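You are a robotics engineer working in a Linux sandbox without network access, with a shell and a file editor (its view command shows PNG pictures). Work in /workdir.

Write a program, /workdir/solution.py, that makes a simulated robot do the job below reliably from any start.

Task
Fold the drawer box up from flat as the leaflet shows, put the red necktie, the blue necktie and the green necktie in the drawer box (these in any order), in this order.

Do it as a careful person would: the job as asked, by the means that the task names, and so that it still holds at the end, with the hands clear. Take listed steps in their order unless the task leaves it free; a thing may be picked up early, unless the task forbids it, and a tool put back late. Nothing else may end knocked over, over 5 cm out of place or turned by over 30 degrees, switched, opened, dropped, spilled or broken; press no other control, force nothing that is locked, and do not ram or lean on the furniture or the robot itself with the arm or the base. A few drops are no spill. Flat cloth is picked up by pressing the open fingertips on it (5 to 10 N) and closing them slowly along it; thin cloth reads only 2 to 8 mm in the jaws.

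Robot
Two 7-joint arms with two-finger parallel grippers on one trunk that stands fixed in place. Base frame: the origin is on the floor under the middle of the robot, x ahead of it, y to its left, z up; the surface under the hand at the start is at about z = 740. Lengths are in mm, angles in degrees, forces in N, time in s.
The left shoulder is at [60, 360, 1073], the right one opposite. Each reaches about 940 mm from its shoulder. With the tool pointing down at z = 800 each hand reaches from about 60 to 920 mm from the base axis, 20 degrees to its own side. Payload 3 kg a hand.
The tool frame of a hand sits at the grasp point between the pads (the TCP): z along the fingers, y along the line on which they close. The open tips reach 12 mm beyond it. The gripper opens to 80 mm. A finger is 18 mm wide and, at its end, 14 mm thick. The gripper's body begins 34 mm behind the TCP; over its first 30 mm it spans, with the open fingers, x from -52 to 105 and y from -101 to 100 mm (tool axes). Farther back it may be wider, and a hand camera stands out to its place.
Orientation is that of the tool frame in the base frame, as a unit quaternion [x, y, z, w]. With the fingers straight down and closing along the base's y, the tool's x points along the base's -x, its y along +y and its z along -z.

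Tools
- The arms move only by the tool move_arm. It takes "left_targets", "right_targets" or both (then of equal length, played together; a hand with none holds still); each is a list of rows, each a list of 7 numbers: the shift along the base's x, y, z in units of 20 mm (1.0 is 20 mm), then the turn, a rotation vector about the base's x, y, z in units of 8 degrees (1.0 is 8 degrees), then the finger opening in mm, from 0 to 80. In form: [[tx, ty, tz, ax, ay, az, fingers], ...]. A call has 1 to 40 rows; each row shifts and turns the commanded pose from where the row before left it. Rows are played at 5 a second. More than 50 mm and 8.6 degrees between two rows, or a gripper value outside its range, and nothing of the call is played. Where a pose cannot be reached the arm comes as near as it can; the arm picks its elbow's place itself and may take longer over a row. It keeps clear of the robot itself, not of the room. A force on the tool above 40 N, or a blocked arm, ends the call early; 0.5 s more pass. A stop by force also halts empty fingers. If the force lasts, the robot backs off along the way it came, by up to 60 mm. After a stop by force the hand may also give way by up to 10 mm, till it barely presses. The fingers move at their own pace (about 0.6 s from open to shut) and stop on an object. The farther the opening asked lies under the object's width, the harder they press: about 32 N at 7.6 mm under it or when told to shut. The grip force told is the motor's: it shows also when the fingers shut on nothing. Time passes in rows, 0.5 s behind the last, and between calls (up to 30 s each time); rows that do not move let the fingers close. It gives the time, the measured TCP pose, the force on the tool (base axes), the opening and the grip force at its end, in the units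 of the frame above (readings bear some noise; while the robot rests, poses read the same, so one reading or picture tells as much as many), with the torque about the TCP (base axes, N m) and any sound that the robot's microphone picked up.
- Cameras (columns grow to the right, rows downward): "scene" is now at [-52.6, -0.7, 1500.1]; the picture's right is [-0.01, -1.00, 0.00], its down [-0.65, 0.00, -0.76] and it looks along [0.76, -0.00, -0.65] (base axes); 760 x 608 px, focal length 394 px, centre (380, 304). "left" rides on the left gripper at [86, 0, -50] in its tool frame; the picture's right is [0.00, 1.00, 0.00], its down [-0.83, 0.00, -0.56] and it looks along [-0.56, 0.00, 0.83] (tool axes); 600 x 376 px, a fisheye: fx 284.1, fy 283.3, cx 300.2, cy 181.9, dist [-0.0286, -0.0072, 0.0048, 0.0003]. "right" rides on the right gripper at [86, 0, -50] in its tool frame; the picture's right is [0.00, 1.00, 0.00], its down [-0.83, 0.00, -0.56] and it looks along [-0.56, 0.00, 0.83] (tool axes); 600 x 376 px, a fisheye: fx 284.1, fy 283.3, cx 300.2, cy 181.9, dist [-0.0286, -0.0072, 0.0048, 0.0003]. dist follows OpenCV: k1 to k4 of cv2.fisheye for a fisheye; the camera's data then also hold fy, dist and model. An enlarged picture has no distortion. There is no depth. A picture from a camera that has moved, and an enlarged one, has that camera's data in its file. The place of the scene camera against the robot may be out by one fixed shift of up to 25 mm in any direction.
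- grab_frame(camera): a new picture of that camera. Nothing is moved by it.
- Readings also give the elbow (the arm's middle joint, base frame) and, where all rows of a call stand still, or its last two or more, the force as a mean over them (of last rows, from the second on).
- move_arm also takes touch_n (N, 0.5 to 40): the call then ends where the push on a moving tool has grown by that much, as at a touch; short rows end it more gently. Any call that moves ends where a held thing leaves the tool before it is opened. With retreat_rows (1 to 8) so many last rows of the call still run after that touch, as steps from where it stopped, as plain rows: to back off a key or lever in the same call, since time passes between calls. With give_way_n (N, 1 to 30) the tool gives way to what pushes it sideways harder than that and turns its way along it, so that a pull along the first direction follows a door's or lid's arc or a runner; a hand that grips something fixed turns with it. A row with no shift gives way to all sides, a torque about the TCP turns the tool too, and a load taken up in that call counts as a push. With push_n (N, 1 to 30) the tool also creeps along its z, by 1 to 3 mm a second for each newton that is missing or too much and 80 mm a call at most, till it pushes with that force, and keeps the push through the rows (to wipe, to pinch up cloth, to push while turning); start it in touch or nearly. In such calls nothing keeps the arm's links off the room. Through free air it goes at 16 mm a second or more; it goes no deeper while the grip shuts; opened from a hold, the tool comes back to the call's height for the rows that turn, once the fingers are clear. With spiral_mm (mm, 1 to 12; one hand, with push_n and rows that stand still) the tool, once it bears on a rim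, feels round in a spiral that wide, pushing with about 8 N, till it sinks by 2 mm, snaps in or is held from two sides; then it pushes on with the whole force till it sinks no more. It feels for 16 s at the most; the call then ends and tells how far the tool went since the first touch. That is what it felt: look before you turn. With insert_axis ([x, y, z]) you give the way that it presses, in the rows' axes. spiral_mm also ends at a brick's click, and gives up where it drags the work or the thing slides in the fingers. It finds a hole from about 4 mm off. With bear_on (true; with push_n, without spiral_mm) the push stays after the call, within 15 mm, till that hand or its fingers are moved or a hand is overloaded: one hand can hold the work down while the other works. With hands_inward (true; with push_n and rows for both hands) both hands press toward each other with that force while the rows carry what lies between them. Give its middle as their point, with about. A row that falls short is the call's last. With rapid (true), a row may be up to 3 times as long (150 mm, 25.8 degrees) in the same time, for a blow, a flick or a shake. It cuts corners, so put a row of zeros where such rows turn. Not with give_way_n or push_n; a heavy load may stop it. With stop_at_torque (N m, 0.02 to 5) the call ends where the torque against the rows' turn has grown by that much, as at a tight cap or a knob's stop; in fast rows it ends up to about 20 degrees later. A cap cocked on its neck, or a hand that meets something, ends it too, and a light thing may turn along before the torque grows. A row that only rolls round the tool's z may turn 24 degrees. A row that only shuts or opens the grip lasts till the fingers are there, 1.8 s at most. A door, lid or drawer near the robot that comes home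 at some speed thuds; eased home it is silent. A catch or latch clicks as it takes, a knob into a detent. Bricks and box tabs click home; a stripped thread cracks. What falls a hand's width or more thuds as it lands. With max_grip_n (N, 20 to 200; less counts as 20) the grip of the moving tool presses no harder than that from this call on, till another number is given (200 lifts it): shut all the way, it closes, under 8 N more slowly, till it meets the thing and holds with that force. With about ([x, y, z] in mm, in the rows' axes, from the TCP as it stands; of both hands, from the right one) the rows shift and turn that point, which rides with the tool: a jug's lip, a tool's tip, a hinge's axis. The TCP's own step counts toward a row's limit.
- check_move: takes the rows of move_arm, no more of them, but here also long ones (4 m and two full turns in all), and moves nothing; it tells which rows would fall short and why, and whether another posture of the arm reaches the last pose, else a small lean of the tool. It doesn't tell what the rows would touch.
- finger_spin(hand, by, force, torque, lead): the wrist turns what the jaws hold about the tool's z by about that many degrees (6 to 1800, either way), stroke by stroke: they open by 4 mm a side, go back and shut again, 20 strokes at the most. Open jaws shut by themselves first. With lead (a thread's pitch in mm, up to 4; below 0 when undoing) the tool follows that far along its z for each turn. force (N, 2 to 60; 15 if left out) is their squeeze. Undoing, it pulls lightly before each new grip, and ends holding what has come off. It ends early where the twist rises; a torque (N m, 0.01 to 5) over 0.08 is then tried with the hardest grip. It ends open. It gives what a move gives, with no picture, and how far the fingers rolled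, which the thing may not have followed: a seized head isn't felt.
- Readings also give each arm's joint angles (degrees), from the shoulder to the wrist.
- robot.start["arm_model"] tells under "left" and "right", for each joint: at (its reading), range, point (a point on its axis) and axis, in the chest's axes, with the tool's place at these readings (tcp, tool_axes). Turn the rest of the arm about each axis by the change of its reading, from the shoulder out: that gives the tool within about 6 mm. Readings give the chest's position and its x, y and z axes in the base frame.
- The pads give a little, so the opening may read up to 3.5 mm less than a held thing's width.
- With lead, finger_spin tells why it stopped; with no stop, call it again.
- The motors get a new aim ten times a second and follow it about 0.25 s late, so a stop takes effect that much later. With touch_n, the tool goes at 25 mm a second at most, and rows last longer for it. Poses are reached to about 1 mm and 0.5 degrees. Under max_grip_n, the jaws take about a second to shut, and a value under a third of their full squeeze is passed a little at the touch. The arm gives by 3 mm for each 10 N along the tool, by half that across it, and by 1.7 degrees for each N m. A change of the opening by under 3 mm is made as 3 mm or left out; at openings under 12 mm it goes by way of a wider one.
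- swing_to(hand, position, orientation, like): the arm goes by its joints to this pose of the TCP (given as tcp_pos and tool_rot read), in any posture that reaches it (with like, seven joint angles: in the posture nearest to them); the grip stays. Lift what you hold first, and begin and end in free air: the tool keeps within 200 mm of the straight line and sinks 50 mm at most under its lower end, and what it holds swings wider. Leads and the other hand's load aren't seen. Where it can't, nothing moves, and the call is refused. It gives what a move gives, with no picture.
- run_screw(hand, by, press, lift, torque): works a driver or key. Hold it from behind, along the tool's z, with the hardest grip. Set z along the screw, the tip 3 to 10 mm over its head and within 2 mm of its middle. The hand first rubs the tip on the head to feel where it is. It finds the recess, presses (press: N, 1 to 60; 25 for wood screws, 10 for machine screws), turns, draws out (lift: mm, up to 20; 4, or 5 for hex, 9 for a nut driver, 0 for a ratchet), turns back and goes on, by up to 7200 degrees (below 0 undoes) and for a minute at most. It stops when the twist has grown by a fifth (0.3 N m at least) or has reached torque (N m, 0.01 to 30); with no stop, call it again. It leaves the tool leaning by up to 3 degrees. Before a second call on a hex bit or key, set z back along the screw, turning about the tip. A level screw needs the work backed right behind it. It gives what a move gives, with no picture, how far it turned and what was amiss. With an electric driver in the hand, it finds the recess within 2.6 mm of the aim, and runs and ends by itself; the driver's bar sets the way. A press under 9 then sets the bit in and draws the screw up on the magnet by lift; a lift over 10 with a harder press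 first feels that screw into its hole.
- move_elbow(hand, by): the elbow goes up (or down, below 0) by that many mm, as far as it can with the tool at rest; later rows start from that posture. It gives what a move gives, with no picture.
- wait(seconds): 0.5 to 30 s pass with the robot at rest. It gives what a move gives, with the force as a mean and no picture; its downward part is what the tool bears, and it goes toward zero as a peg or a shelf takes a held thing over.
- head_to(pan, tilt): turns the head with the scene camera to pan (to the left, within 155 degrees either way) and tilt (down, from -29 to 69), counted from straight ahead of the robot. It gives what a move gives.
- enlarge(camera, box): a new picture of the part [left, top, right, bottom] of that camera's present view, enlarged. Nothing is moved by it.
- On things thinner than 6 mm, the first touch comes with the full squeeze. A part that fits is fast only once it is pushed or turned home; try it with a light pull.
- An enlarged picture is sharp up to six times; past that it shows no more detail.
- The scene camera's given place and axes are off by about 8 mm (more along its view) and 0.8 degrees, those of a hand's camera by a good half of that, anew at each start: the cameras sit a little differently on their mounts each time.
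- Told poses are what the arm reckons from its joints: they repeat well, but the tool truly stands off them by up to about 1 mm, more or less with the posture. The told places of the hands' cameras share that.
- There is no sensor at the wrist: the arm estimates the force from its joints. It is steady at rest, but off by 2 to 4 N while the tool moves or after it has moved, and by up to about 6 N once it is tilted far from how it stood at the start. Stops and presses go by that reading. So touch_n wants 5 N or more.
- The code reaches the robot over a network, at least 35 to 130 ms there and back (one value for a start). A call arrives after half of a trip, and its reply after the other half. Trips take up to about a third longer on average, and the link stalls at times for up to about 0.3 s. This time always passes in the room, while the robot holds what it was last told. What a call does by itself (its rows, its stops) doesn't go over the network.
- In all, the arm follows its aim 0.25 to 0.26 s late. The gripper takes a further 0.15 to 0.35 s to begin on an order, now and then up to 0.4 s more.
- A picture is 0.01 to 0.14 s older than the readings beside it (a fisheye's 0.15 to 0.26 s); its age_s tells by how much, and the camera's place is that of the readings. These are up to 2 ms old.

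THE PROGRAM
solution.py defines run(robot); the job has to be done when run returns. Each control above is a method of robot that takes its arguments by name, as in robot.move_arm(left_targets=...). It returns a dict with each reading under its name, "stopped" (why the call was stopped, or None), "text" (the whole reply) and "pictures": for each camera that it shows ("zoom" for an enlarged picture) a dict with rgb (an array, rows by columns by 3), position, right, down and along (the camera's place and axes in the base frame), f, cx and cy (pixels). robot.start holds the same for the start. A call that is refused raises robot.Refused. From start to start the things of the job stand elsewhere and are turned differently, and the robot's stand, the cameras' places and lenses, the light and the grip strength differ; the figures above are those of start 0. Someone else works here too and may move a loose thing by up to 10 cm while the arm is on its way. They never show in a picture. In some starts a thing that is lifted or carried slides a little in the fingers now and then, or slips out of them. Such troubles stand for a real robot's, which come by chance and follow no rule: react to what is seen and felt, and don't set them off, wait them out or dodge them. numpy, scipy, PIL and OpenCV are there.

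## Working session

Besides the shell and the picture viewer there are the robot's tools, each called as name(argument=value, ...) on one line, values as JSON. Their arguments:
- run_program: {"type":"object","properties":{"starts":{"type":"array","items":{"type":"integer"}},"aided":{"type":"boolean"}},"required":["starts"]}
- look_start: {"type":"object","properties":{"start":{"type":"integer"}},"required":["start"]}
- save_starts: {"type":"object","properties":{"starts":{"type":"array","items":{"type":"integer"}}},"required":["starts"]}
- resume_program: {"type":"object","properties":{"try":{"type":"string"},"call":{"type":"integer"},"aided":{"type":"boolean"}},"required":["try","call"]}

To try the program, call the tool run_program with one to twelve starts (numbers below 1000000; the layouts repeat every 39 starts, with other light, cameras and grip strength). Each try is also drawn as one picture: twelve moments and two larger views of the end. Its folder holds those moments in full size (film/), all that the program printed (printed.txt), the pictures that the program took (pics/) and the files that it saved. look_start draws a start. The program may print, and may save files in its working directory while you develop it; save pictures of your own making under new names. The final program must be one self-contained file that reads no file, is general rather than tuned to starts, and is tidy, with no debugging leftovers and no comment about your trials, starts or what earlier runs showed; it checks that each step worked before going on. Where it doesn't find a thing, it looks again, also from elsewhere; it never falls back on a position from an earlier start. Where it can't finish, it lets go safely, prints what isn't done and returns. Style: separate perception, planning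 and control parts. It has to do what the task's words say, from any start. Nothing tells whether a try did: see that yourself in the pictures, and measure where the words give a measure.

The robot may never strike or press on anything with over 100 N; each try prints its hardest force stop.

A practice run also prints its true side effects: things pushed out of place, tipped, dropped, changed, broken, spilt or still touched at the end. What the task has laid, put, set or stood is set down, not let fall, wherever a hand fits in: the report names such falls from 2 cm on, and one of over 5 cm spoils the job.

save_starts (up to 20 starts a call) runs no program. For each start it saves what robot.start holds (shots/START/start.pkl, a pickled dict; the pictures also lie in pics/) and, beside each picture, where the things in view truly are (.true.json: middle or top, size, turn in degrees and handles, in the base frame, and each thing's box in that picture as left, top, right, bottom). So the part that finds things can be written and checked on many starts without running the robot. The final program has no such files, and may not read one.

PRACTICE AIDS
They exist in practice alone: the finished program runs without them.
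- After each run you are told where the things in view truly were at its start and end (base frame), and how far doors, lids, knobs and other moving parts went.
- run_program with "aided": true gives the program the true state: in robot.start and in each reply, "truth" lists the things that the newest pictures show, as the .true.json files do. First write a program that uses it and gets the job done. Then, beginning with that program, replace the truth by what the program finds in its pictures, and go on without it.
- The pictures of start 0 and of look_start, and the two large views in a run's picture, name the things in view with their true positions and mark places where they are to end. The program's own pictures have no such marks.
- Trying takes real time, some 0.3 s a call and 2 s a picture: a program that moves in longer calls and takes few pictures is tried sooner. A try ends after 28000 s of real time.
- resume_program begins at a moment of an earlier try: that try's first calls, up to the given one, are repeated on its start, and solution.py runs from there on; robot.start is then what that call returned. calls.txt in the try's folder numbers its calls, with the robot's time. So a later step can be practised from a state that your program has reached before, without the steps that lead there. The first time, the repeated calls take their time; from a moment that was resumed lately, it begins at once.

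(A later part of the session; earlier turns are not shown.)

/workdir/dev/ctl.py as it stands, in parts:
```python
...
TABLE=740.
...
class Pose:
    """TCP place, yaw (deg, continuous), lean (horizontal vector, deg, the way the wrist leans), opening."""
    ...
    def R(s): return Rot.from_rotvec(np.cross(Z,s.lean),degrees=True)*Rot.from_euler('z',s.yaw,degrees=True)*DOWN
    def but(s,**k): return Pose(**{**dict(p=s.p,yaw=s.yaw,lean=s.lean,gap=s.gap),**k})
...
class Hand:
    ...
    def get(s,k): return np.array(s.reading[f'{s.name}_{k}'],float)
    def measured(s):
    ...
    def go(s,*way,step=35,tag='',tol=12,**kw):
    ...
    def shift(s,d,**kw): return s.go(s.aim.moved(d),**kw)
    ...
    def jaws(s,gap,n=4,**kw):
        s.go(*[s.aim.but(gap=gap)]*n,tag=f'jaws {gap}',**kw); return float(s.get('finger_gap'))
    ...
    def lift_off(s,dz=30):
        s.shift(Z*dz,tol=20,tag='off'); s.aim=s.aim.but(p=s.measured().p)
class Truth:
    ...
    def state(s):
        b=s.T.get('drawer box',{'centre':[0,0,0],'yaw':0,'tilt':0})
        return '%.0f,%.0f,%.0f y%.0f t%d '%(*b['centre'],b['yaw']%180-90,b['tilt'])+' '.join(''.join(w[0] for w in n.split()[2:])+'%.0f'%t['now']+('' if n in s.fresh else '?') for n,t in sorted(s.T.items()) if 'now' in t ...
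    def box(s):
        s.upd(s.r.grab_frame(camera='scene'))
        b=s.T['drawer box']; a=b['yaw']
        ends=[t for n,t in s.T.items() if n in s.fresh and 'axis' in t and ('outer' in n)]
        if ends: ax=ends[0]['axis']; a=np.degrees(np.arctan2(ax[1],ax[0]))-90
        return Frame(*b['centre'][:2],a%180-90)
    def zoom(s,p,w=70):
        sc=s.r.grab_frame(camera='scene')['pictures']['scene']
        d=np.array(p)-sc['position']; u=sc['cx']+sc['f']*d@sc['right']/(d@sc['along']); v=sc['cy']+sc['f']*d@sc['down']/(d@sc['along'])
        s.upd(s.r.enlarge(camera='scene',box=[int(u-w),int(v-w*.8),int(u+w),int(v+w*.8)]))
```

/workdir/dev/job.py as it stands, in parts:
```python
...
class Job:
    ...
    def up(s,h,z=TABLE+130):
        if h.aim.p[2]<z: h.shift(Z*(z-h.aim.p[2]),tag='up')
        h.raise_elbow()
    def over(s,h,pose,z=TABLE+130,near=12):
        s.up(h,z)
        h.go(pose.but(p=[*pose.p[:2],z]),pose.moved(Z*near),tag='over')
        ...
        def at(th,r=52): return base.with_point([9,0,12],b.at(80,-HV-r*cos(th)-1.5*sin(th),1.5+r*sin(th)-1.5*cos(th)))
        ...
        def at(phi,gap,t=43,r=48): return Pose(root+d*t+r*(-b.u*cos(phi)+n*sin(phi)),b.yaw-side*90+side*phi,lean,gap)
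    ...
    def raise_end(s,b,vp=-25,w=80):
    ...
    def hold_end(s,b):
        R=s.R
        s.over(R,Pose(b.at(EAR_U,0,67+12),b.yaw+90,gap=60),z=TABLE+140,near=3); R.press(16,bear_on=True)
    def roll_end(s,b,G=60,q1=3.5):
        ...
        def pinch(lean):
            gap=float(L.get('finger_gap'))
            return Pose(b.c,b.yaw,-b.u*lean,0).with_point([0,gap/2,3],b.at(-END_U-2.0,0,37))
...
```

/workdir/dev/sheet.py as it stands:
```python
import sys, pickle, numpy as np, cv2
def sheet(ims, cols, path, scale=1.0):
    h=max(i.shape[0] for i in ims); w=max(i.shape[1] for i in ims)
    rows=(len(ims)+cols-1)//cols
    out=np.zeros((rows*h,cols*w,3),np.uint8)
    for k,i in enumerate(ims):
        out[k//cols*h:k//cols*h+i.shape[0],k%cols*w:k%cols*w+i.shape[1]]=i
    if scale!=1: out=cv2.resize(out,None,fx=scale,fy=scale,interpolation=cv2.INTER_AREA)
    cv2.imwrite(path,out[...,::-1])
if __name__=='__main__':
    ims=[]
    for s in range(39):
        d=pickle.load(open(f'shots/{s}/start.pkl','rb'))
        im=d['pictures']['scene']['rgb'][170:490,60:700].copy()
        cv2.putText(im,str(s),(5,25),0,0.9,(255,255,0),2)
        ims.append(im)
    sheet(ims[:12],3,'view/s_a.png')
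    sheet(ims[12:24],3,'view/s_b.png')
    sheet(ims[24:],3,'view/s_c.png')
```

```bash
cd /workdir && ls runs && cat runs/042_start37/calls.txt | tail -30 && tail -40 runs/042_start37/printed.txt && cat dev/top.py dev/tab.py dev/kin.py dev/mont.py
```

```text
003_start0
004_start0
005_start37
006_start37
007_start37
008_start37
009_start37
010_start37
011_start37
012_start37
013_start37
014_start37
015_start37
016_start37
017_start37
018_start37
019_start37
020_start37
021_start37
022_start37
023_start37
024_start37
025_start37
026_start37
027_start37
028_start37
029_start37
030_start37
031_start37
032_start37
033_start37
034_start37
035_start37
036_start37
037_start37
038_start37
039_start37
040_start37
041_start37
042_start37
156 346.0 s move_arm
157 347.8 s move_arm
158 349.0 s move_arm
159 350.3 s move_arm
160 352.2 s move_arm
161 353.5 s move_arm
162 354.7 s move_arm
163 356.0 s move_arm
164 358.2 s move_arm
165 359.1 s move_arm
166 360.7 s move_arm
167 362.2 s move_arm
168 363.3 s move_arm
169 364.4 s move_arm
170 365.4 s move_arm
171 366.2 s move_elbow
172 367.2 s move_arm
173 368.5 s move_elbow
174 371.0 s move_arm
175 371.1 s grab_frame
176 371.9 s move_elbow
177 375.5 s move_arm
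178 377.6 s move_arm
179 384.2 s move_arm
180 386.0 s move_arm
181 387.1 s move_arm
182 388.7 s move_elbow
183 389.6 s move_elbow
184 389.7 s grab_frame
185 392.3 s move_arm
time_s: 392.3
left_tcp_pos: [552.8, 190.5, 869.8]
left_tool_rot: [0.709, -0.705, -0.007, 0.006]
left_ft_force: [-1.8, 0.3, -1.5]
left_ft_torque: [0.0, -0.32, -0.01]
left_finger_gap: 40.0
left_finger_force: 0.1
left_joint angles: [48.3, 17.0, -28.5, 132.2, 14.7, 34.7, 98.9]
left_elbow: [196.9, 265.0, 1354.1]
right_tcp_pos: [405.6, 42.2, 900.4]
right_tool_rot: [0.71, -0.705, 0.007, -0.003]
right_ft_force: [-0.4, -0.6, -0.6]
right_ft_torque: [0.14, 0.04, 0.14]
right_finger_gap: 40.0
right_finger_force: 0.0
right_joint angles: [41.8, 11.9, 7.6, 131.4, -4.0, 36.7, -37.9]
right_elbow: [161.1, -254.9, 1365.0]
right hand out of reach, approached as far as the arm can: row 10 (row 10: the arm would meet the other arm; short by 28.0 mm and 0.0 degrees)
right joints allow a turn about the tool's z of: [110.0, -10.0]
chest position: [0.2, 0.2, 1073.0]
chest axes: [[1.0, 0.0001, 0.0], [-0.0001, 1.0, 0.0], [0.0, 0.0, 1.0]]
head pan, tilt: [-6.5, 49.6]
Traceback (most recent call last):
  File "solution.py", line 224, in run
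    J.carry(Frame(480,190,0),180,lean=1); J.up(L); J.raise_end(J.eye.box(),w=88)
                                                   ~~~~~~~~~~~^^^^^^^^^^^^^^^^^^
  File "solution.py", line 178, in raise_end
    s.over(R,g.but(gap=40),z=TABLE+140,near=0); R.jaws(0,6,max_grip_n=200)
    ~~~~~~^^^^^^^^^^^^^^^^^^^^^^^^^^^^^^^^^^^^
  File "solution.py", line 112, in over
    h.go(pose.but(p=[*pose.p[:2],z]),pose.moved(Z*near),tag='over')
    ~~~~^^^^^^^^^^^^^^^^^^^^^^^^^^^^^^^^^^^^^^^^^^^^^^^^^^^^^^^^^^^
  File "solution.py", line 65, in go
    print(r['text']); raise Stuck('fell short')
                      ^^^^^^^^^^^^^^^^^^^^^^^^^
<run_path>.Stuck: fell short
import sys,pickle,numpy as np,cv2
def topview(P,x0=250,x1=1150,y0=-800,y1=900,res=1.5,z=740):
    xs=np.arange(x1,x0,-res); ys=np.arange(y1,y0,-res)
    X,Y=np.meshgrid(xs,ys,indexing='ij')
    d=np.stack([X,Y,np.full_like(X,z)],-1)-np.array(P['position'])
    w=d@np.array(P['along'])
    u=P['cx']+P['f']*(d@np.array(P['right']))/w; v=P['cy']+P['f']*(d@np.array(P['down']))/w
    im=cv2.remap(P['rgb'],u.astype('f4'),v.astype('f4'),cv2.INTER_CUBIC)
    for x in range(300,x1,100):
        r=int((x1-x)/res); cv2.line(im,(0,r),(im.shape[1],r),(255,255,0),1); cv2.putText(im,str(x),(2,r-2),0,0.4,(255,255,0))
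    for y in range(-700,y1,100):
        c=int((y1-y)/res); cv2.line(im,(c,0),(c,im.shape[0]),(255,255,0),1); cv2.putText(im,str(y),(c+2,12),0,0.4,(255,255,0))
    return im
if __name__=='__main__':
    d=pickle.load(open(f'shots/{sys.argv[1]}/start.pkl','rb'))
    cv2.imwrite('view/a.png',topview(d['pictures']['scene'])[...,::-1])
import json,glob,pickle,numpy as np,cv2,sys
sys.path.insert(0,'dev')
from top import topview
from sheet import sheet
ims=[]
for s in range(39):
    T={}
    ties=[]
    for f in sorted(glob.glob(f'shots/{s}/pics/*.true.json')):
        for t in json.load(open(f))['things']:
            T[t['name']]=t
    b=T.get('drawer box'); bo=T.get('necktie board'); lf=T.get('drawer box leaflet')
    f=lambda t:'-' if t is None else f"({t['centre'][0]:.0f},{t['centre'][1]:.0f},{t['centre'][2]:.0f}) {(t['yaw']+180)%180-90:+.0f}"
    print(s,'box',f(b),b and b['size'],'board',f(bo),'leaf',f(lf))
    d=pickle.load(open(f'shots/{s}/start.pkl','rb'))
    im=topview(d['pictures']['scene'],x0=250,x1=1000,y0=-600,y1=900,res=3.5)
    cv2.putText(im,str(s),(30,45),0,0.9,(255,0,0),2); ims.append(im)
sheet(ims[:20],4,'view/a.png'); sheet(ims[20:],4,'view/b.png')
import pickle,numpy as np,json,glob
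from scipy.spatial.transform import Rotation as Rot
from scipy.optimize import least_squares
exec(open('/workdir/dev/ctl.py').read().split('class Hand')[0])
M=pickle.load(open('/workdir/shots/37/start.pkl','rb'))['arm_model']
def fk(h,q):
    m=M[h]; R=np.eye(3); t=np.zeros(3); pts=[]
    for i in range(7):
        p=np.array(m['point'][i]); a=np.array(m['axis'][i]); a=a/np.linalg.norm(a)
        pts.append(R@p+t)
        r=Rot.from_rotvec(a*np.radians(q[i]-m['at'][i])).as_matrix()
        t=t+R@(p-r@p); R=R@r
    return R@np.array(m['tcp'])+t+[0,0,1073],R@np.array(m['tool_axes']).T,np.array(pts)+[0,0,1073]
def ik(h,pose,q0=None):
    m=M[h]; lo,hi=np.array(m['range']).T; side=1 if h=='left' else -1
    az=np.degrees(np.arctan2(pose.p[1]-360*side,pose.p[0]-60))
    if q0 is None: q0=np.clip([-az*side,30,0,100,0,50,(pose.yaw-az)*side],lo+1,hi-1)
    Rt=pose.R.as_matrix()
    def f(q):
        p,R,_=fk(h,q); return np.r_[p-pose.p,Rot.from_matrix(R@Rt.T).as_rotvec()*300,(q-q0)*0.002]
    r=least_squares(f,q0,bounds=(lo,hi)); return r.x,np.linalg.norm(r.fun[:6])
def layouts():
    out=[]
    for s in range(39):
        T={}
        for f in sorted(glob.glob(f'/workdir/shots/{s}/pics/*.true.json')):
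            for t in json.load(open(f))['things']: T[t['name']]=t
        b=T['drawer box']; out.append((Frame(*b['centre'][:2],b['yaw']%180-90),T))
    return out
if __name__=='__main__':
    for d in (240,260,280,300,780,800,810,820,830,840):
        q,e=ik('right',Pose([60+d*cos(40),-360+d*sin(40),752],90)); print(d,q,round(e,1))
    for s,(b,T) in enumerate(layouts()):
        r=b.at(205,-82)[:2]-[60,-360]; l=b.at(-205,82)[:2]-[60,360]; l2=b.at(205,82)[:2]-[60,360]
        print(s,round(b.yaw),'R rf',round(np.hypot(*r)),'L lb',round(np.hypot(*l)),'L rb',round(np.hypot(*l2)),end=' | ' if s%2==0 else '\n')
import sys,glob,cv2
sys.path.insert(0,'/workdir/dev')
from sheet import sheet
out,cols,scale=sys.argv[1],int(sys.argv[2]),float(sys.argv[3])
ims=[]
for f in sys.argv[4:]:
    im=cv2.imread(f)[...,::-1].copy()
    cv2.putText(im,f.split('/')[-1][:-4],(5,25),0,0.8,(255,255,0),2)
    ims.append(im)
sheet(ims,cols,out,scale)
```

```bash
cd /workdir && cat > dev/m.py <<'EOF'
def run(robot):
    J=Job(robot,362,190); L,R=J.L,J.R
    b=J.eye.box()
    L.go(Pose(b.at(-290,-25,150),b.yaw+90,gap=10))
    J.raise_end(J.eye.box(),w=88)
    J.hold_end(J.eye.box()); J.roll_end(J.eye.box())
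    R.go(Pose([400,-250,1000],90)); L.go(Pose([450,520,950],0)); J.eye.zoom(J.eye.box().c,70); print(J.eye.state())
EOF
cat dev/ctl.py dev/job.py dev/m.py > solution.py; cat runs/027_start37/solution.py | sed -n '/^def run/,$p'
```

```text
def run(robot):
    J=Job(robot,362,190); L=J.L
    at_edge=Frame(J.edge+HV+10,J.yc,0)
    b=J.eye.box()
    # short press drag by position
    J.over(L,Pose(b.at(0,40,15.3),b.yaw,gap=80),z=TABLE+60,near=3)
    L.shift(-Z*6,step=3,tag='press')
    L.shift(np.array([-50,44,0]),step=6,tag='drag'); L.shift(Z*30,tag='off')
    b=J.eye.box()
    p=Pose(b.at(0,134.8+9+10,12.4),b.yaw,gap=80)
    J.over(L,p,z=TABLE+50,near=3); L.go(p.moved(-Z*.5),step=2,tag='down')
    q=Pose(at_edge.at(0,134.8+9,11.9),0,gap=80)
    for t in (.33,.66,1): L.go(p.moved(-Z*.5).toward(q,t),step=10,tag='push')
    L.shift(X*8+Z*30)
    J.eye.box(); print(J.eye.state())
    J.wall(); J.carry(at_edge,180); J.wall(); J.carry(Frame(515,190,0))
    J.eye.zoom(J.eye.box().c,110)
```

resume_program(try="042_start37", call=184, aided=true)

```text
start 37: the program crashed; ended at 453 s after 28 calls; force stops 1, the hardest at 40 N; side effects: tie box right side is still touched; tie box right inner is still touched; tie box left roll is still touched; picture: runs/043_start37/film.png
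truly, at the start (base frame, mm): drawer box middle [597.0, 146.0, 741.0], turned -87.0 degrees; necktie middle [628.0, -219.0, 776.0], turned -173.0 degrees; drawer box inside top [601.0, 146.0, 743.0], turned -87.0 degrees; necktie middle [537.0, -230.0, 776.0], turned -103.0 degrees; necktie middle [446.0, -240.0, 776.0], turned -33.0 degrees; necktie board middle [537.0, -230.0, 744.0], turned 97.0 degrees; drawer box leaflet middle [876.0, 241.0, 873.0], turned -77.0 degrees; drawer box left back ear middle [691.0, 308.0, 741.0], turned to 0.0 degrees (shut 90.0, open 0.0); drawer box back wall middle [700.0, 151.0, 741.0], turned to 0.0 degrees (shut 90.0, open 0.0); drawer box left outer wall middle [589.0, 306.0, 741.0], turned to 0.0 degrees (shut 90.0, open 0.0); drawer box left wall top middle [587.0, 340.0, 741.0], turned to 0.0 degrees (shut 90.0, open 0.0); drawer box right inner wall middle [608.0, -83.0, 741.0], turned to 0.0 degrees (shut 90.0, open 0.0); drawer box right front ear middle [503.0, -16.0, 741.0], turned to 0.0 degrees (shut 90.0, open 0.0); drawer box left inner wall middle [586.0, 375.0, 741.0], turned to 0.0 degrees (shut 90.0, open 0.0); drawer box right wall top middle [606.0, -49.0, 741.0], turned to 0.0 degrees (shut 90.0, open 0.0); drawer box left front ear middle [487.0, 298.0, 741.0], turned to 0.0 degrees (shut 90.0, open 0.0)
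truly, at the end (base frame, mm): drawer box middle [481.0, 188.0, 742.0], turned 90.0 degrees; necktie middle [628.0, -219.0, 776.0], turned -173.0 degrees; drawer box inside top [477.0, 188.0, 743.0], turned 90.0 degrees; necktie middle [537.0, -230.0, 776.0], turned -103.0 degrees; necktie middle [446.0, -240.0, 776.0], turned -33.0 degrees; drawer box right inner wall middle [482.0, 308.0, 776.0], turned to 109.2 degrees (shut 90.0, open 0.0); drawer box left wall top middle [481.0, 62.0, 804.0], turned to 91.0 degrees (shut 90.0, open 0.0); drawer box right wall top middle [482.0, 312.0, 806.0], turned to 68.9 degrees (shut 90.0, open 0.0); drawer box right front ear middle [521.0, 313.0, 773.0], turned to 89.8 degrees (shut 90.0, open 0.0); drawer box right back ear middle [442.0, 313.0, 773.0], turned to 89.8 degrees (shut 90.0, open 0.0); drawer box left inner wall middle [481.0, 66.0, 773.0], turned to 88.4 degrees (shut 90.0, open 0.0); drawer box left outer wall middle [481.0, 59.0, 773.0], turned to 89.6 degrees (shut 90.0, open 0.0); drawer box left front ear middle [521.0, 62.0, 772.0], turned to 89.6 degrees (shut 90.0, open 0.0); drawer box left back ear middle [441.0, 63.0, 773.0], turned to 89.6 degrees (shut 90.0, open 0.0); drawer box front wall middle [553.0, 187.0, 773.0], turned to 89.3 degrees (shut 90.0, open 0.0); drawer box back wall middle [409.0, 188.0, 773.0], turned to 88.4 degrees (shut 90.0, open 0.0)
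truly, parts that move: drawer box left back ear turns from 90 (shut) to 0 (open) degrees: 0 at the start, 0 to 90.1 on the way, 89.6 at the end; drawer box back wall turns from 90 (shut) to 0 (open) degrees: 0 at the start, 0 to 88.4 on the way, 88.4 at the end; drawer box left outer wall turns from 90 (shut) to 0 (open) degrees: 0 at the start, 0 to 90.4 on the way, 89.6 at the end; drawer box left wall top turns from 90 (shut) to 0 (open) degrees: 0 at the start, 0 to 98.4 on the way, 91 at the end; drawer box right inner wall turns from 90 (shut) to 0 (open) degrees: 0 at the start, 0 to 109.2 on the way, 109.2 at the end; drawer box right front ear turns from 90 (shut) to 0 (open) degrees: 0 at the start, 0 to 90 on the way, 89.8 at the end; drawer box left inner wall turns from 90 (shut) to 0 (open) degrees: 0 at the start, 0 to 110.3 on the way, 88.4 at the end; drawer box right wall top turns from 90 (shut) to 0 (open) degrees: 0 at the start, 0 to 98.5 on the way, 68.9 at the end
90 lfe90 liw89 low90 lwt90 rbe86 rfe90? row49  
[428] r press [481.3  65.2 818.2] e[ 0.3  0.2 -3.8] F[-1.5 -1.2  4.9] g59.9/0 q3=6| 481,190,741 y0 t0 bw88 fw89 lbe90 lfe90 liw89 low90 lwt90 rbe86 rfe90? row49  
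[430] r press [481.1  65.8 817.9] e[ 0.1  0.8 -0.3] F[-5.6 -4.6 14.8] g59.9/0 q3=6| 481,190,741 y0 t0 bw88 fw89 lbe90 lfe90 liw89 low90 lwt90 rbe86 rfe90? row49  
[434] l beside [480.3 446.8 798.5] e[-0.7 -1.  -0.9] F[ 1.   3.4 -0.8] g59.9/0 q3=-36| 481,190,741 y0 t0 bw88? fw89 lbe90 lfe90 liw89 low90 lwt90 rbe86 rfe87 row49  
[440] l over [480.1 309.3 819.7] e[-0.9  0.3  0. ] F[ 0.3  5.4 -0.2] g59.6/0 q3=-28| 481,190,741 y0 t0 bw88 fw89? lbe90 lfe90 liw89 low90 lwt90 rbe90 rfe90 riw13 row90 rwt44  
[446] l roll [480.4 308.8 787.3] e[-0.6 -1.4  5.3] F[-3.3 -1.7 -0.9] g23.7/2 q3=-34| 481,190,741 y0 t0 bw88 fw89? lbe90 lfe90 liw89 low90 lwt91 rbe90 rfe90 riw57 row89 rwt98 ): the held thing left the tool; the comma 
[448] l roll+ [481.9 310.7 782.2] e[0.9 0.5 0.2] F[-1.4 -1.9  1.9] g23.7/0 q3=-33| 481,190,741 y0 t0 bw88? fw89 lbe90 lfe90 liw89 low90 lwt91 rbe90 rfe90 riw62 row89 rwt98  
[449] l lean in [482.  308.8 780.4] e[1.  0.8 2.3] F[-2.5 -0.4  7.1] g25.5/10 q3=-42| 481,190,741 y0 t0 bw88? fw89 lbe90 lfe90 liw89 low90 lwt91 rbe90 rfe90 riw63 row89 rwt98  
[452] l pinch [482.  309.4 780.7] e[ 1.  -0.1  2.6] F[-3.8 -2.   8. ] g21.8/20 q3=-41| 482,190,741 y0 t0 bw88? fw89 lbe90 lfe90 liw89 low90 lwt91 rbe90 rfe90 riw81 row90 rwt84  
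[453] l rock 0 [481.7 312.1 781.7] e[0.7 2.8 1.7] F[-1.   0.4 -1.2] g10.4/19 q3=-32| 481,188,742 y0 t0 bw88? fw89 lbe90 lfe90 liw88 low90 lwt91 rbe90 rfe90 riw109 row90 rwt69 ): the force on the tool passed its limit  
Traceback (most recent call last):
  File "solution.py", line 225, in run
    J.hold_end(J.eye.box()); J.roll_end(J.eye.box())
                             ~~~~~~~~~~^^^^^^^^^^^^^
  File "solution.py", line 215, in roll_end
    L.go(*[pinch(a)]*3,step=3,tag=f'rock {a}'); heard+=L.reading.get('heard') or ''
    ~~~~^^^^^^^^^^^^^^^^^^^^^^^^^^^^^^^^^^^^^^
  File "solution.py", line 61, in go
    raise Stuck(r['stopped'])
<run_path>.Stuck: stopped in row 4 (right hand): the force on the tool passed its limit at 40 N (the readings are from after the stop); the commanded pose is now the measured one
```

```bash
cd /workdir && cat runs/043_start37/printed.txt | head -40; echo; grep -n -A16 'beside' runs/042_start37/printed.txt | head -40; cat runs/043_start37/calls.txt | tail -30
```

```text
[392] l  [454.3 479.4 890.2] e[-0.7 -0.6  0.2] F[-0.9 -0.5 -1.3] g9.6/0 q3=-46| 480,190,741 y0 t0 bw88 fw89 lbe90? lfe90? liw89? low90? lwt90 rbe86 rfe86  
[396] r over [407.4 100.2 796. ] e[0.8 0.2 0.5] F[-2.  -2.5  1.4] g40.0/0 q3=5| 480,190,741 y0 t0 bw88 fw89 lbe90 lfe90 liw89 low90 lwt90 rbe86 rfe86?  
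[398] r jaws 0 [407.2 100.  795.6] e[0.6 0.  0.1] F[ 0.7 -2.7 -0.3] g3.0/24 q3=4| 481,189,742 y0 t0 bw88 fw89 lbe90 lfe90 liw89 low90 lwt90 rbe86 rfe86?  
[400] r tip [406.9  95.5 812.1] e[ 0.3 -0.5  0.6] F[ 1.4 -1.7 -1.5] g3.0/24 q3=8| 480,189,765 y0 t5 bw88 fw89 lbe90 lfe90 liw89 low90 lwt90 rbe86 rfe86?  
[400] l elbow [454.3 479.8 890.1] e[-0.7 -0.2  0.1] F[-1.7  0.8 -1.7] g9.6/0 q3=-46| 481,189,765 y0 t5 bw88 fw89 lbe90 lfe90 liw89 low90 lwt90 rbe86 rfe86?  
[403] l beside [453.8 493.3 759.1] e[-1.2  0.1  0.3] F[-3.   2.2  0.3] g9.6/0 q3=-39| 480,189,765 y0 t5 bw88 fw89 lbe90 lfe90 liw89 low90 lwt90 rbe86 rfe86?  
[406] l under [454.5 428.6 775.8] e[-0.5  0.4 -0. ] F[-1.7  5.1 -2.4] g9.6/0 q3=-37| 481,188,765 y0 t5 bw88 fw89? lbe90 lfe90 liw89 low90 lwt90 rbe86 rfe86 riw2 row6 rwt3  
[408] r level [407.3  99.9 796.2] e[ 0.7 -0.1  0.7] F[-0.1 -1.1  2.8] g3.0/24 q3=5| 481,190,744 y0 t1 bw88 fw89? lbe90 lfe90 liw89 low90 lwt90 rbe86 rfe86 riw7 row16 rwt8  
[411] l raise [453.9 323.  847.2] e[-1.1  0.3  0.4] F[-1.9  4.9 -0.6] g9.6/0 q3=-36| 481,189,742 y0 t0 bw88 fw89? lbe90 lfe90 liw89 low90 lwt90 rbe90 rfe90 riw6 row90 rwt8  
[421] l off [454.7 461.1 898. ] e[-0.3  0.3 -0.2] F[-1.4  0.9 -1.2] g9.6/0 q3=-47| 481,190,742 y0 t0 bw88 fw89 lbe90 lfe90 liw89 low90 lwt90 rbe86 rfe90? row50  
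[423] r jaws 40 [407.1 100.  795.9] e[0.5 0.  0.4] F[-0.1 -2.7 -0.5] g40.0/0 q3=5| 481,190,741 y0 t0 bw88 fw89 lbe90 lfe90 liw89 low90 lwt90 rbe86 rfe90? row49  
[424] r up [407.   99.8 870. ] e[ 0.4 -0.2  0. ] F[ 1.2 -0.7 -1.4] g40.0/0 q3=7| 481,190,741 y0 t0 bw88 fw89 lbe90 lfe90 liw89 low90 lwt90 rbe86 rfe90? row49  
[425] r up [407.   99.7 879.8] e[ 0.4 -0.3 -0.2] F[ 2.4 -2.5 -2.6] g40.0/0 q3=7| 481,190,741 y0 t0 bw88 fw89 lbe90 lfe90 liw89 low90 lwt90 rbe86 rfe90? row49  
[427] r over [481.6  64.7 822.7] e[ 0.6 -0.3  0.7] F[ 0.5 -0.8  1.3] g59.9/0 q3=6| 481,190,741 y0 t0 bw88 fw89 lbe90 lfe90 liw89 low90 lwt90 rbe86 rfe90? row49  
[428] r press [481.3  65.2 818.2] e[ 0.3  0.2 -3.8] F[-1.5 -1.2  4.9] g59.9/0 q3=6| 481,190,741 y0 t0 bw88 fw89 lbe90 lfe90 liw89 low90 lwt90 rbe86 rfe90? row49  
[430] r press [481.1  65.8 817.9] e[ 0.1  0.8 -0.3] F[-5.6 -4.6 14.8] g59.9/0 q3=6| 481,190,741 y0 t0 bw88 fw89 lbe90 lfe90 liw89 low90 lwt90 rbe86 rfe90? row49  
[434] l beside [480.3 446.8 798.5] e[-0.7 -1.  -0.9] F[ 1.   3.4 -0.8] g59.9/0 q3=-36| 481,190,741 y0 t0 bw88? fw89 lbe90 lfe90 liw89 low90 lwt90 rbe86 rfe87 row49  
[440] l over [480.1 309.3 819.7] e[-0.9  0.3  0. ] F[ 0.3  5.4 -0.2] g59.6/0 q3=-28| 481,190,741 y0 t0 bw88 fw89? lbe90 lfe90 liw89 low90 lwt90 rbe90 rfe90 riw13 row90 rwt44  
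[446] l roll [480.4 308.8 787.3] e[-0.6 -1.4  5.3] F[-3.3 -1.7 -0.9] g23.7/2 q3=-34| 481,190,741 y0 t0 bw88 fw89? lbe90 lfe90 liw89 low90 lwt91 rbe90 rfe90 riw57 row89 rwt98 ): the held thing left the tool; the comma 
[448] l roll+ [481.9 310.7 782.2] e[0.9 0.5 0.2] F[-1.4 -1.9  1.9] g23.7/0 q3=-33| 481,190,741 y0 t0 bw88? fw89 lbe90 lfe90 liw89 low90 lwt91 rbe90 rfe90 riw62 row89 rwt98  
[449] l lean in [482.  308.8 780.4] e[1.  0.8 2.3] F[-2.5 -0.4  7.1] g25.5/10 q3=-42| 481,190,741 y0 t0 bw88? fw89 lbe90 lfe90 liw89 low90 lwt91 rbe90 rfe90 riw63 row89 rwt98  
[452] l pinch [482.  309.4 780.7] e[ 1.  -0.1  2.6] F[-3.8 -2.   8. ] g21.8/20 q3=-41| 482,190,741 y0 t0 bw88? fw89 lbe90 lfe90 liw89 low90 lwt91 rbe90 rfe90 riw81 row90 rwt84  
[453] l rock 0 [481.7 312.1 781.7] e[0.7 2.8 1.7] F[-1.   0.4 -1.2] g10.4/19 q3=-32| 481,188,742 y0 t0 bw88? fw89 lbe90 lfe90 liw88 low90 lwt91 rbe90 rfe90 riw109 row90 rwt69 ): the force on the tool passed its limit  
Traceback (most recent call last):
  File "solution.py", line 225, in run
    J.hold_end(J.eye.box()); J.roll_end(J.eye.box())
                             ~~~~~~~~~~^^^^^^^^^^^^^
  File "solution.py", line 215, in roll_end
    L.go(*[pinch(a)]*3,step=3,tag=f'rock {a}'); heard+=L.reading.get('heard') or ''
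    ~~~~^^^^^^^^^^^^^^^^^^^^^^^^^^^^^^^^^^^^^^
  File "solution.py", line 61, in go
    raise Stuck(r['stopped'])
<run_path>.Stuck: stopped in row 4 (right hand): the force on the tool passed its limit at 40 N (the readings are from after the stop); the commanded pose is now the measured one

1:[330] l beside [475.  447.4 798.7] e[-0.4 -0.4 -0.7] F[-1.3  3.  -1.1] g60.3/0 q3=-29| 478,190,742 y0 t0 bw86 fw88? lbe86 lfe86 low49 rbe87 rfe85  
2-[336] l over [474.9 309.5 820. ] e[-1.9  0.5  0.3] F[-1.   6.1 -0.2] g60.3/0 q3=-22| 478,190,742 y1 t0 bw86? fw88 lbe90 lfe90 liw12 low90 lwt45 rbe88 rfe87  
3-[342] l roll [475.3 308.8 783. ] e[-1.5 -1.4  1. ] F[ 0.  -1.3  3.5] g22.6/1 q3=-29| 478,190,741 y1 t0 bw86? fw88 lbe90 lfe90 liw61 low89 lwt98 rbe88 rfe87  
4-[343] l lean in [475.2 308.4 781.2] e[-1.6 -0.2  3. ] F[-2.5  2.6  9.8] g25.2/8 q3=-40| 478,190,741 y1 t0 bw86? fw88 lbe90 lfe90 liw62 low89 lwt98 rbe88 rfe87  
5-[345] l pinch [475.2 308.3 781.3] e[-1.6 -1.8  3.1] F[-2.8 -0.7  8.9] g24.4/17 q3=-39| 478,190,741 y1 t0 bw86? fw88 lbe90 lfe90 liw68 low90 lwt94 rbe88 rfe87  
6-[346] l rock 0 [475.  309.2 781. ] e[-1.8  1.2  1. ] F[-2.8  5.7  4. ] g18.9/18 q3=-26| 478,189,741 y1 t0 bw86? fw88 lbe90 lfe90 liw81 low90 lwt84 rbe88 rfe87  
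7-[348] l rock 7 [475.2 312.6 781.4] e[-1.6  1.4  0.3] F[-1.   7.1 -0.4] g15.5/19 q3=-19| 478,189,741 y1 t0 bw86? fw88 lbe90 lfe90 liw91 low89 lwt79 rbe88 rfe87  
8-[349] l rock 0 [475.2 311.4 781.9] e[-1.6 -1.   1.9] F[-0.1 -1.5  3.2] g15.5/19 q3=-26| 478,189,741 y1 t0 bw86? fw88 lbe90 lfe90 liw94 low90 lwt76 rbe88 rfe87  
9-[350] l rock -9 [475.3 310.7 782.6] e[-1.5 -1.4  3.8] F[-2.4  0.2  6. ] g17.8/24 q3=-37| 478,189,741 y1 t0 bw86? fw88 lbe90 lfe90 liw96 low90 lwt74 rbe88 rfe87  
10-[352] l rock 0 [475.4 313.2 782. ] e[-1.4  1.9  2. ] F[-0.3  7.5  4.3] g9.6/17 q3=-26| 478,189,741 y1 t0 bw86? fw88 lbe90 lfe90 liw110 low90 lwt69 rbe88 rfe87  
11-[354] l rock 7 [475.4 313.7 781.5] e[-1.3 -2.1  0.9] F[-2.  -2.2  2.9] g10.7/19 q3=-17| 478,189,741 y1 t0 bw86? fw88 lbe90 lfe90 liw110 low90 lwt70 rbe88 rfe87  
12-[355] l rock 0 [475.3 314.  781.2] e[-1.5 -0.8  1.2] F[-1.6 -0.9  2.2] g9.6/16 q3=-25| 478,189,741 y1 t0 bw86? fw88 lbe90 lfe90 liw102 low90 lwt78 rbe88 rfe87  
13-[356] l rock -9 [475.4 313.5 781. ] e[-1.4 -1.5  1.8] F[-1.2 -2.3  3.4] g11.5/22 q3=-37| 478,189,741 y1 t0 bw86? fw88 lbe90 lfe90 liw100 low90 lwt80 rbe88 rfe87  heard: click, click heard=click, click
14-[358] l open [475.5 314.2 780.2] e[-1.3 -0.2  0.2] F[ 1.8  0.  -1.9] g24.1/0 q3=-23| 478,189,742 y1 t0 bw86? fw88 lbe90 lfe90 liw99 low90 lwt80 rbe88 rfe87  
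15-[359] l palm [474.9 314.1 774.1] e[-1.9 -0.3  0.1] F[-0.4  1.1 -0.6] g24.1/0 q3=-22| 478,189,742 y1 t0 bw86? fw88 lbe90 lfe90 liw99 low90 lwt80 rbe88 rfe87  
16-[361] l press [475.  314.2 773. ] e[-1.8 -0.2 -1. ] F[-4.4  0.2  6.3] g24.1/0 q3=-21| 478,189,741 y1 t0 bw86? fw88 lbe90 lfe90 liw99 low90 lwt80 rbe88 rfe87  
17-[362] l press [475.1 313.7 771.9] e[-1.7 -0.7 -1.1] F[-7.6 -1.2 19.9] g24.1/0 q3=-21| 478,189,741 y1 t0 bw86? fw88 lbe90 lfe90 liw89 low90 lwt90 rbe88 rfe87  
183 389.6 s move_elbow
184 389.7 s grab_frame
185 389.8 s grab_frame
186 392.2 s move_arm
187 392.2 s grab_frame
188 395.6 s move_arm
189 397.7 s move_arm
190 399.5 s move_arm
191 400.3 s move_elbow
192 403.1 s move_arm
193 405.6 s move_arm
194 407.5 s move_arm
195 411.1 s move_arm
196 417.6 s wait
197 421.4 s move_arm
198 423.3 s move_arm
199 424.5 s move_arm
200 424.5 s grab_frame
201 425.3 s move_arm
202 426.8 s move_arm
203 428.4 s move_arm
204 429.9 s move_arm
205 430.0 s grab_frame
206 433.8 s move_arm
207 440.3 s move_arm
208 446.2 s move_arm
209 447.7 s move_arm
210 449.2 s move_arm
211 451.5 s move_arm
212 452.7 s move_arm
```

View /workdir/runs/043_start37/film.png

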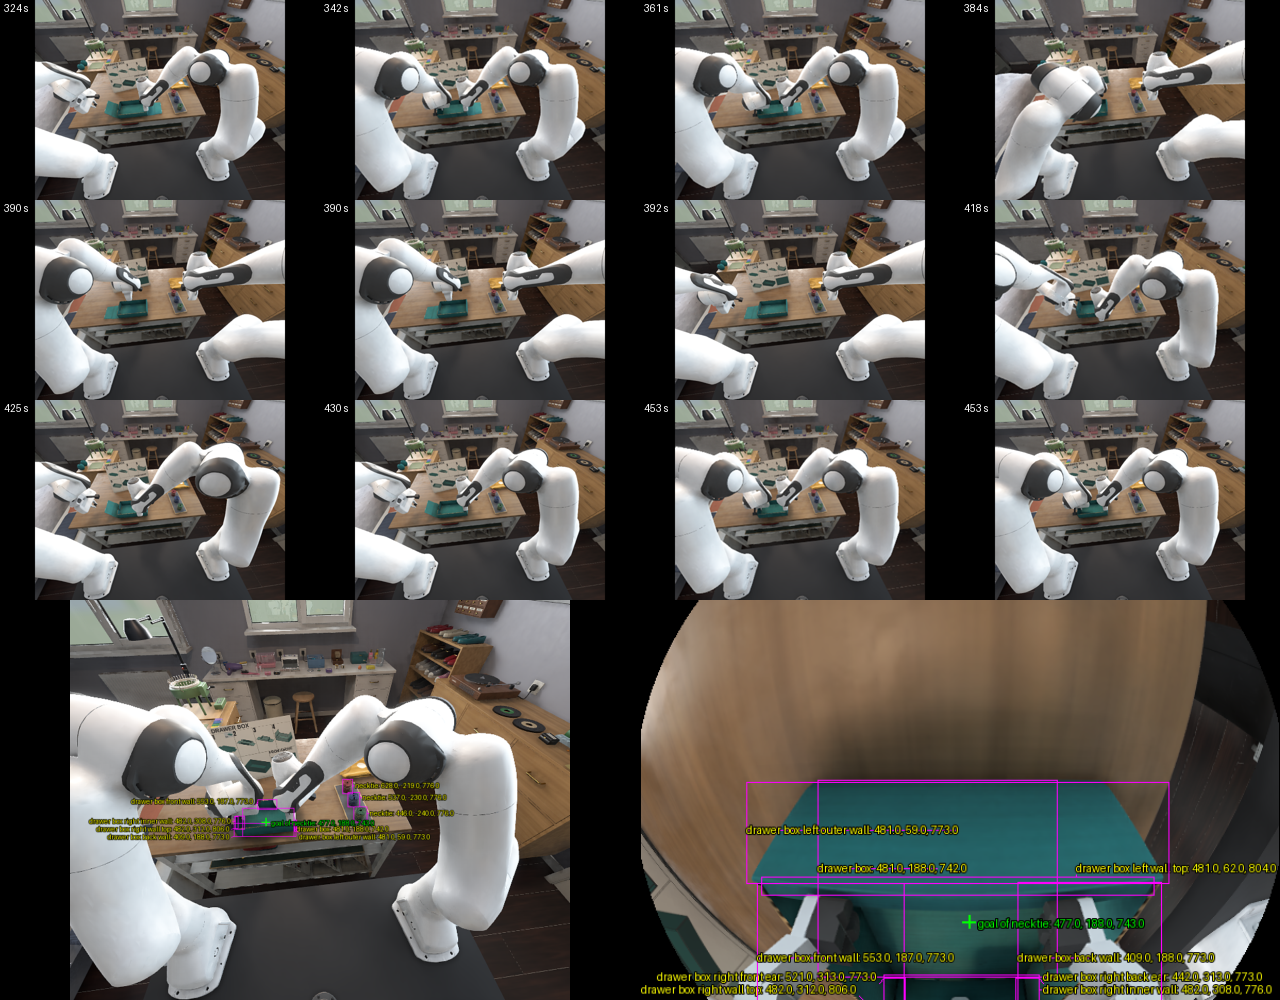

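```bash
cd /workdir && python - <<'EOF'
import re
s=open('dev/job.py').read()
s=s.replace("""                L.go(*[pinch(a)]*3,step=3,tag=f'rock {a}'); heard+=L.reading.get('heard') or ''
""","""                try: L.go(*[pinch(a)]*3,step=3,tag=f'rock {a}')
                except Stuck:
                    R.reading=L.reading; R.aim=R.measured(); print('R after stop',R.aim.p,R.get('ft_force'))
                heard+=L.reading.get('heard') or ''
""")
s+='''    def tie(s,p,b,u):
        R=s.R
        g=Pose([p[0],p[1],TABLE+9+44],b.yaw+90,gap=80)
        s.over(R,g,z=TABLE+200,near=60); s.robot.grab_frame(camera='right'); R.go(g,step=15,tag='down'); R.jaws(0,6,max_grip_n=200)
        R.shift(Z*75,tag='lift'); s.robot.grab_frame(camera='right')
        R.go(Pose(b.at(u,0,9+44+75),b.yaw+90,gap=0),tag='carry'); s.robot.grab_frame(camera='right')
        R.go(Pose(b.at(u,0,3+44+8),b.yaw+90,gap=0),step=15,tag='lower')
        R.go(Pose(b.at(u,0,3+44-1),b.yaw+90,gap=0),step=3,tag='set')
        R.jaws(68); s.up(R,TABLE+200); s.robot.grab_frame(camera='right')
'''
open('dev/job.py','w').write(s)
EOF
cat > dev/m.py <<'EOF'
def run(robot):
    J=Job(robot,362,190); L,R=J.L,J.R; R.aim.gap=60
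    J.roll_end(J.eye.box())
    R.go(Pose([400,-450,1000],90)); L.go(Pose([450,620,950],0)); b=J.eye.box(); J.eye.zoom(b.c,70); print(J.eye.state())
    J.eye.zoom([537,-230,776],70)
    for p,u in (((628,-219),-70),((537,-230),0),((446,-240),70)): J.tie(p,b,u)
    R.go(Pose([400,-450,1000],90)); J.eye.zoom(b.c,70)
EOF
cat dev/ctl.py dev/job.py dev/m.py > solution.py
```

```text
(no output)
```

resume_program(try="043_start37", call=205, aided=true)

```text
start 37: the program crashed; ended at 449 s after 6 calls; force stops 1, the hardest at 40 N; side effects: tie box right side is still touched; tie box right inner is still touched; tie box left roll is still touched; picture: runs/044_start37/film.png
truly, at the start (base frame, mm): drawer box middle [597.0, 146.0, 741.0], turned -87.0 degrees; necktie middle [628.0, -219.0, 776.0], turned -173.0 degrees; drawer box inside top [601.0, 146.0, 743.0], turned -87.0 degrees; necktie middle [537.0, -230.0, 776.0], turned -103.0 degrees; necktie middle [446.0, -240.0, 776.0], turned -33.0 degrees; necktie board middle [537.0, -230.0, 744.0], turned 97.0 degrees; drawer box leaflet middle [876.0, 241.0, 873.0], turned -77.0 degrees; drawer box left back ear middle [691.0, 308.0, 741.0], turned to 0.0 degrees (shut 90.0, open 0.0); drawer box back wall middle [700.0, 151.0, 741.0], turned to 0.0 degrees (shut 90.0, open 0.0); drawer box left outer wall middle [589.0, 306.0, 741.0], turned to 0.0 degrees (shut 90.0, open 0.0); drawer box left wall top middle [587.0, 340.0, 741.0], turned to 0.0 degrees (shut 90.0, open 0.0); drawer box right inner wall middle [608.0, -83.0, 741.0], turned to 0.0 degrees (shut 90.0, open 0.0); drawer box right front ear middle [503.0, -16.0, 741.0], turned to 0.0 degrees (shut 90.0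, open 0.0); drawer box left inner wall middle [586.0, 375.0, 741.0], turned to 0.0 degrees (shut 90.0, open 0.0); drawer box right wall top middle [606.0, -49.0, 741.0], turned to 0.0 degrees (shut 90.0, open 0.0); drawer box left front ear middle [487.0, 298.0, 741.0], turned to 0.0 degrees (shut 90.0, open 0.0)
truly, at the end (base frame, mm): drawer box middle [481.0, 190.0, 742.0], turned 90.0 degrees; necktie middle [628.0, -219.0, 776.0], turned -173.0 degrees; drawer box inside top [477.0, 190.0, 743.0], turned 90.0 degrees; necktie middle [537.0, -230.0, 776.0], turned -103.0 degrees; necktie middle [446.0, -240.0, 776.0], turned -33.0 degrees; drawer box right inner wall middle [482.0, 301.0, 775.0], turned to 70.4 degrees (shut 90.0, open 0.0); drawer box right outer wall middle [482.0, 318.0, 774.0], turned to 90.4 degrees (shut 90.0, open 0.0); drawer box left wall top middle [481.0, 65.0, 805.0], turned to 90.5 degrees (shut 90.0, open 0.0); drawer box right wall top middle [482.0, 314.0, 805.0], turned to 91.2 degrees (shut 90.0, open 0.0); drawer box right front ear middle [521.0, 315.0, 773.0], turned to 90.0 degrees (shut 90.0, open 0.0); drawer box right back ear middle [442.0, 315.0, 773.0], turned to 90.0 degrees (shut 90.0, open 0.0); drawer box left inner wall middle [481.0, 68.0, 773.0], turned to 88.9 degrees (shut 90.0, open 0.0); drawer box left outer wall middle [481.0, 61.0, 773.0], turned to 89.5 degrees (shut 90.0, open 0.0); drawer box left front ear middle [521.0, 65.0, 772.0], turned to 89.6 degrees (shut 90.0, open 0.0); drawer box front wall middle [553.0, 190.0, 774.0], turned to 89.3 degrees (shut 90.0, open 0.0); drawer box back wall middle [409.0, 190.0, 773.0], turned to 88.4 degrees (shut 90.0, open 0.0)
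truly, parts that move: drawer box left back ear turns from 90 (shut) to 0 (open) degrees: 0 at the start, 0 to 0 on the way, 0 at the end; drawer box back wall turns from 90 (shut) to 0 (open) degrees: 0 at the start, 0 to 88.4 on the way, 88.4 at the end; drawer box left outer wall turns from 90 (shut) to 0 (open) degrees: 0 at the start, 0 to 90.4 on the way, 89.5 at the end; drawer box left wall top turns from 90 (shut) to 0 (open) degrees: 0 at the start, 0 to 90.5 on the way, 90.5 at the end; drawer box right inner wall turns from 90 (shut) to 0 (open) degrees: 0 at the start, 0 to 70.4 on the way, 70.4 at the end; drawer box right front ear turns from 90 (shut) to 0 (open) degrees: 0 at the start, 0 to 90 on the way, 90 at the end; drawer box left inner wall turns from 90 (shut) to 0 (open) degrees: 0 at the start, 0 to 89.2 on the way, 88.9 at the end; drawer box right wall top turns from 90 (shut) to 0 (open) degrees: 0 at the start, 0 to 99.4 on the way, 91.2 at the end
[434] l beside [481.4 447.5 799. ] e[ 0.4 -0.3 -0.4] F[ 0.2  2.9 -0.9] g59.9/0 q3=-35| 481,190,741 y0 t0 bw88 fw89 lfe90 liw89 low90 lwt90 rbe86 rfe87 row49  
[440] l over [481.8 309.5 819.4] e[ 0.8  0.5 -0.3] F[-0.1  4.7  0.7] g59.6/0 q3=-29| 481,190,741 y0 t0 bw88 fw89 lfe90 liw89 low90 lwt90 rbe90 rfe90 riw12 row90 rwt45  
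[446] l roll [481.1 308.6 782.4] e[ 0.1 -1.6  0.4] F[-0.5 -1.8  1.6] g22.9/1 q3=-34| 481,190,741 y0 t0 bw88 fw89 lfe90 liw89 low90 lwt90 rbe90 rfe90 riw59 row90 rwt99  
[448] l lean in [482.  307.5 780.8] e[ 1.  -0.9  2.6] F[-0.6  1.1  7.2] g25.9/11 q3=-43| 481,190,741 y0 t0 bw88 fw89 lfe90 liw89 low90 lwt90 rbe90 rfe90 riw60 row90 rwt99  
[449] l pinch [481.9 308.3 781.8] e[ 0.9 -1.6  3.6] F[0.3 1.6 1.6] g24.1/19 q3=-42| 481,190,742 y0 t0 bw88 fw89 lfe90 liw89 low90 lwt90 rbe90 rfe90 riw70 row90 rwt92 ): the force on the tool passed its limit  
Traceback (most recent call last):
  File "solution.py", line 234, in run
    J.roll_end(J.eye.box())
    ~~~~~~~~~~^^^^^^^^^^^^^
  File "solution.py", line 211, in roll_end
    L.go(pinch(-9).but(gap=23),step=3,tag='lean in'); L.go(*[pinch(-9).but(p=L.aim.p+b.u*-1.5)]*6,tag='pinch')
                                                      ~~~~^^^^^^^^^^^^^^^^^^^^^^^^^^^^^^^^^^^^^^^^^^^^^^^^^^^^
  File "solution.py", line 61, in go
    raise Stuck(r['stopped'])
<run_path>.Stuck: stopped in row 3 (right hand): the force on the tool passed its limit at 40 N (the readings are from after the stop); the commanded pose is now the measured one
```

```bash
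cd /workdir && python - <<'EOF'
s=open('dev/ctl.py').read()
s=s.replace("""q3={h.get('joint angles')[2]:.0f}|\"""","""q3={h.get('joint angles')[2]:.0f} oF{np.array(r[('left' if h.name=='right' else 'right')+'_ft_force'])}|\"""")
open('dev/ctl.py','w').write(s)
s=open('dev/job.py').read()
s=s.replace("""        L.go(pinch(-9).but(gap=23),step=3,tag='lean in'); L.go(*[pinch(-9).but(p=L.aim.p+b.u*-1.5)]*6,tag='pinch')
""","""        L.go(pinch(-9).but(gap=23),step=3,tag='lean in')
        try: L.go(*[pinch(-9).but(p=L.aim.p+b.u*-1.5)]*6,tag='pinch')
        except Stuck: R.reading=L.reading; R.aim=R.measured()
""")
s=s.replace("""        R.lift_off(); s.up(L); s.up(R)
""","""        if R.aim.gap<5: R.jaws(40)
        R.lift_off(); s.up(L); s.up(R)
""")
open('dev/job.py','w').write(s)
EOF
cat > dev/m.py <<'EOF'
def run(robot):
    J=Job(robot,362,190); L,R=J.L,J.R; R.aim.gap=0
    J.roll_end(J.eye.box())
    R.go(Pose([400,-450,1000],90)); L.go(Pose([450,620,950],0)); b=J.eye.box(); J.eye.zoom(b.c,70); print(J.eye.state())
    J.eye.zoom([537,-230,776],70)
    for p,u in (((628,-219),-70),((537,-230),0),((446,-240),70)): J.tie(p,b,u)
    R.go(Pose([400,-450,1000],90)); J.eye.zoom(b.c,70)
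EOF
cat dev/ctl.py dev/job.py dev/m.py > solution.py; grep -n oF solution.py | head -2
```

```text
88:        print(f"[{r['time_s']:.0f}] {h.name[0]} {tag} {m.p} e{m.p-h.aim.p} F{h.get('ft_force')} g{h.get('finger_gap')}/{h.get('finger_force'):.0f} q3={h.get('joint angles')[2]:.0f} oF{np.array(r[('left' if h.name=='right' else 'right')+'_ft_force'])}|",s.state(),(r['stopped'] or '')[28:70],' '.join(tail)[:160] if not r['stopped'] else '',*[f'{k}={r[k]}'[:120] for k in r if ('sound' in k or 'reach' in k or 'hear' in k or 'micro' in k) and tag!='elbow'])
```

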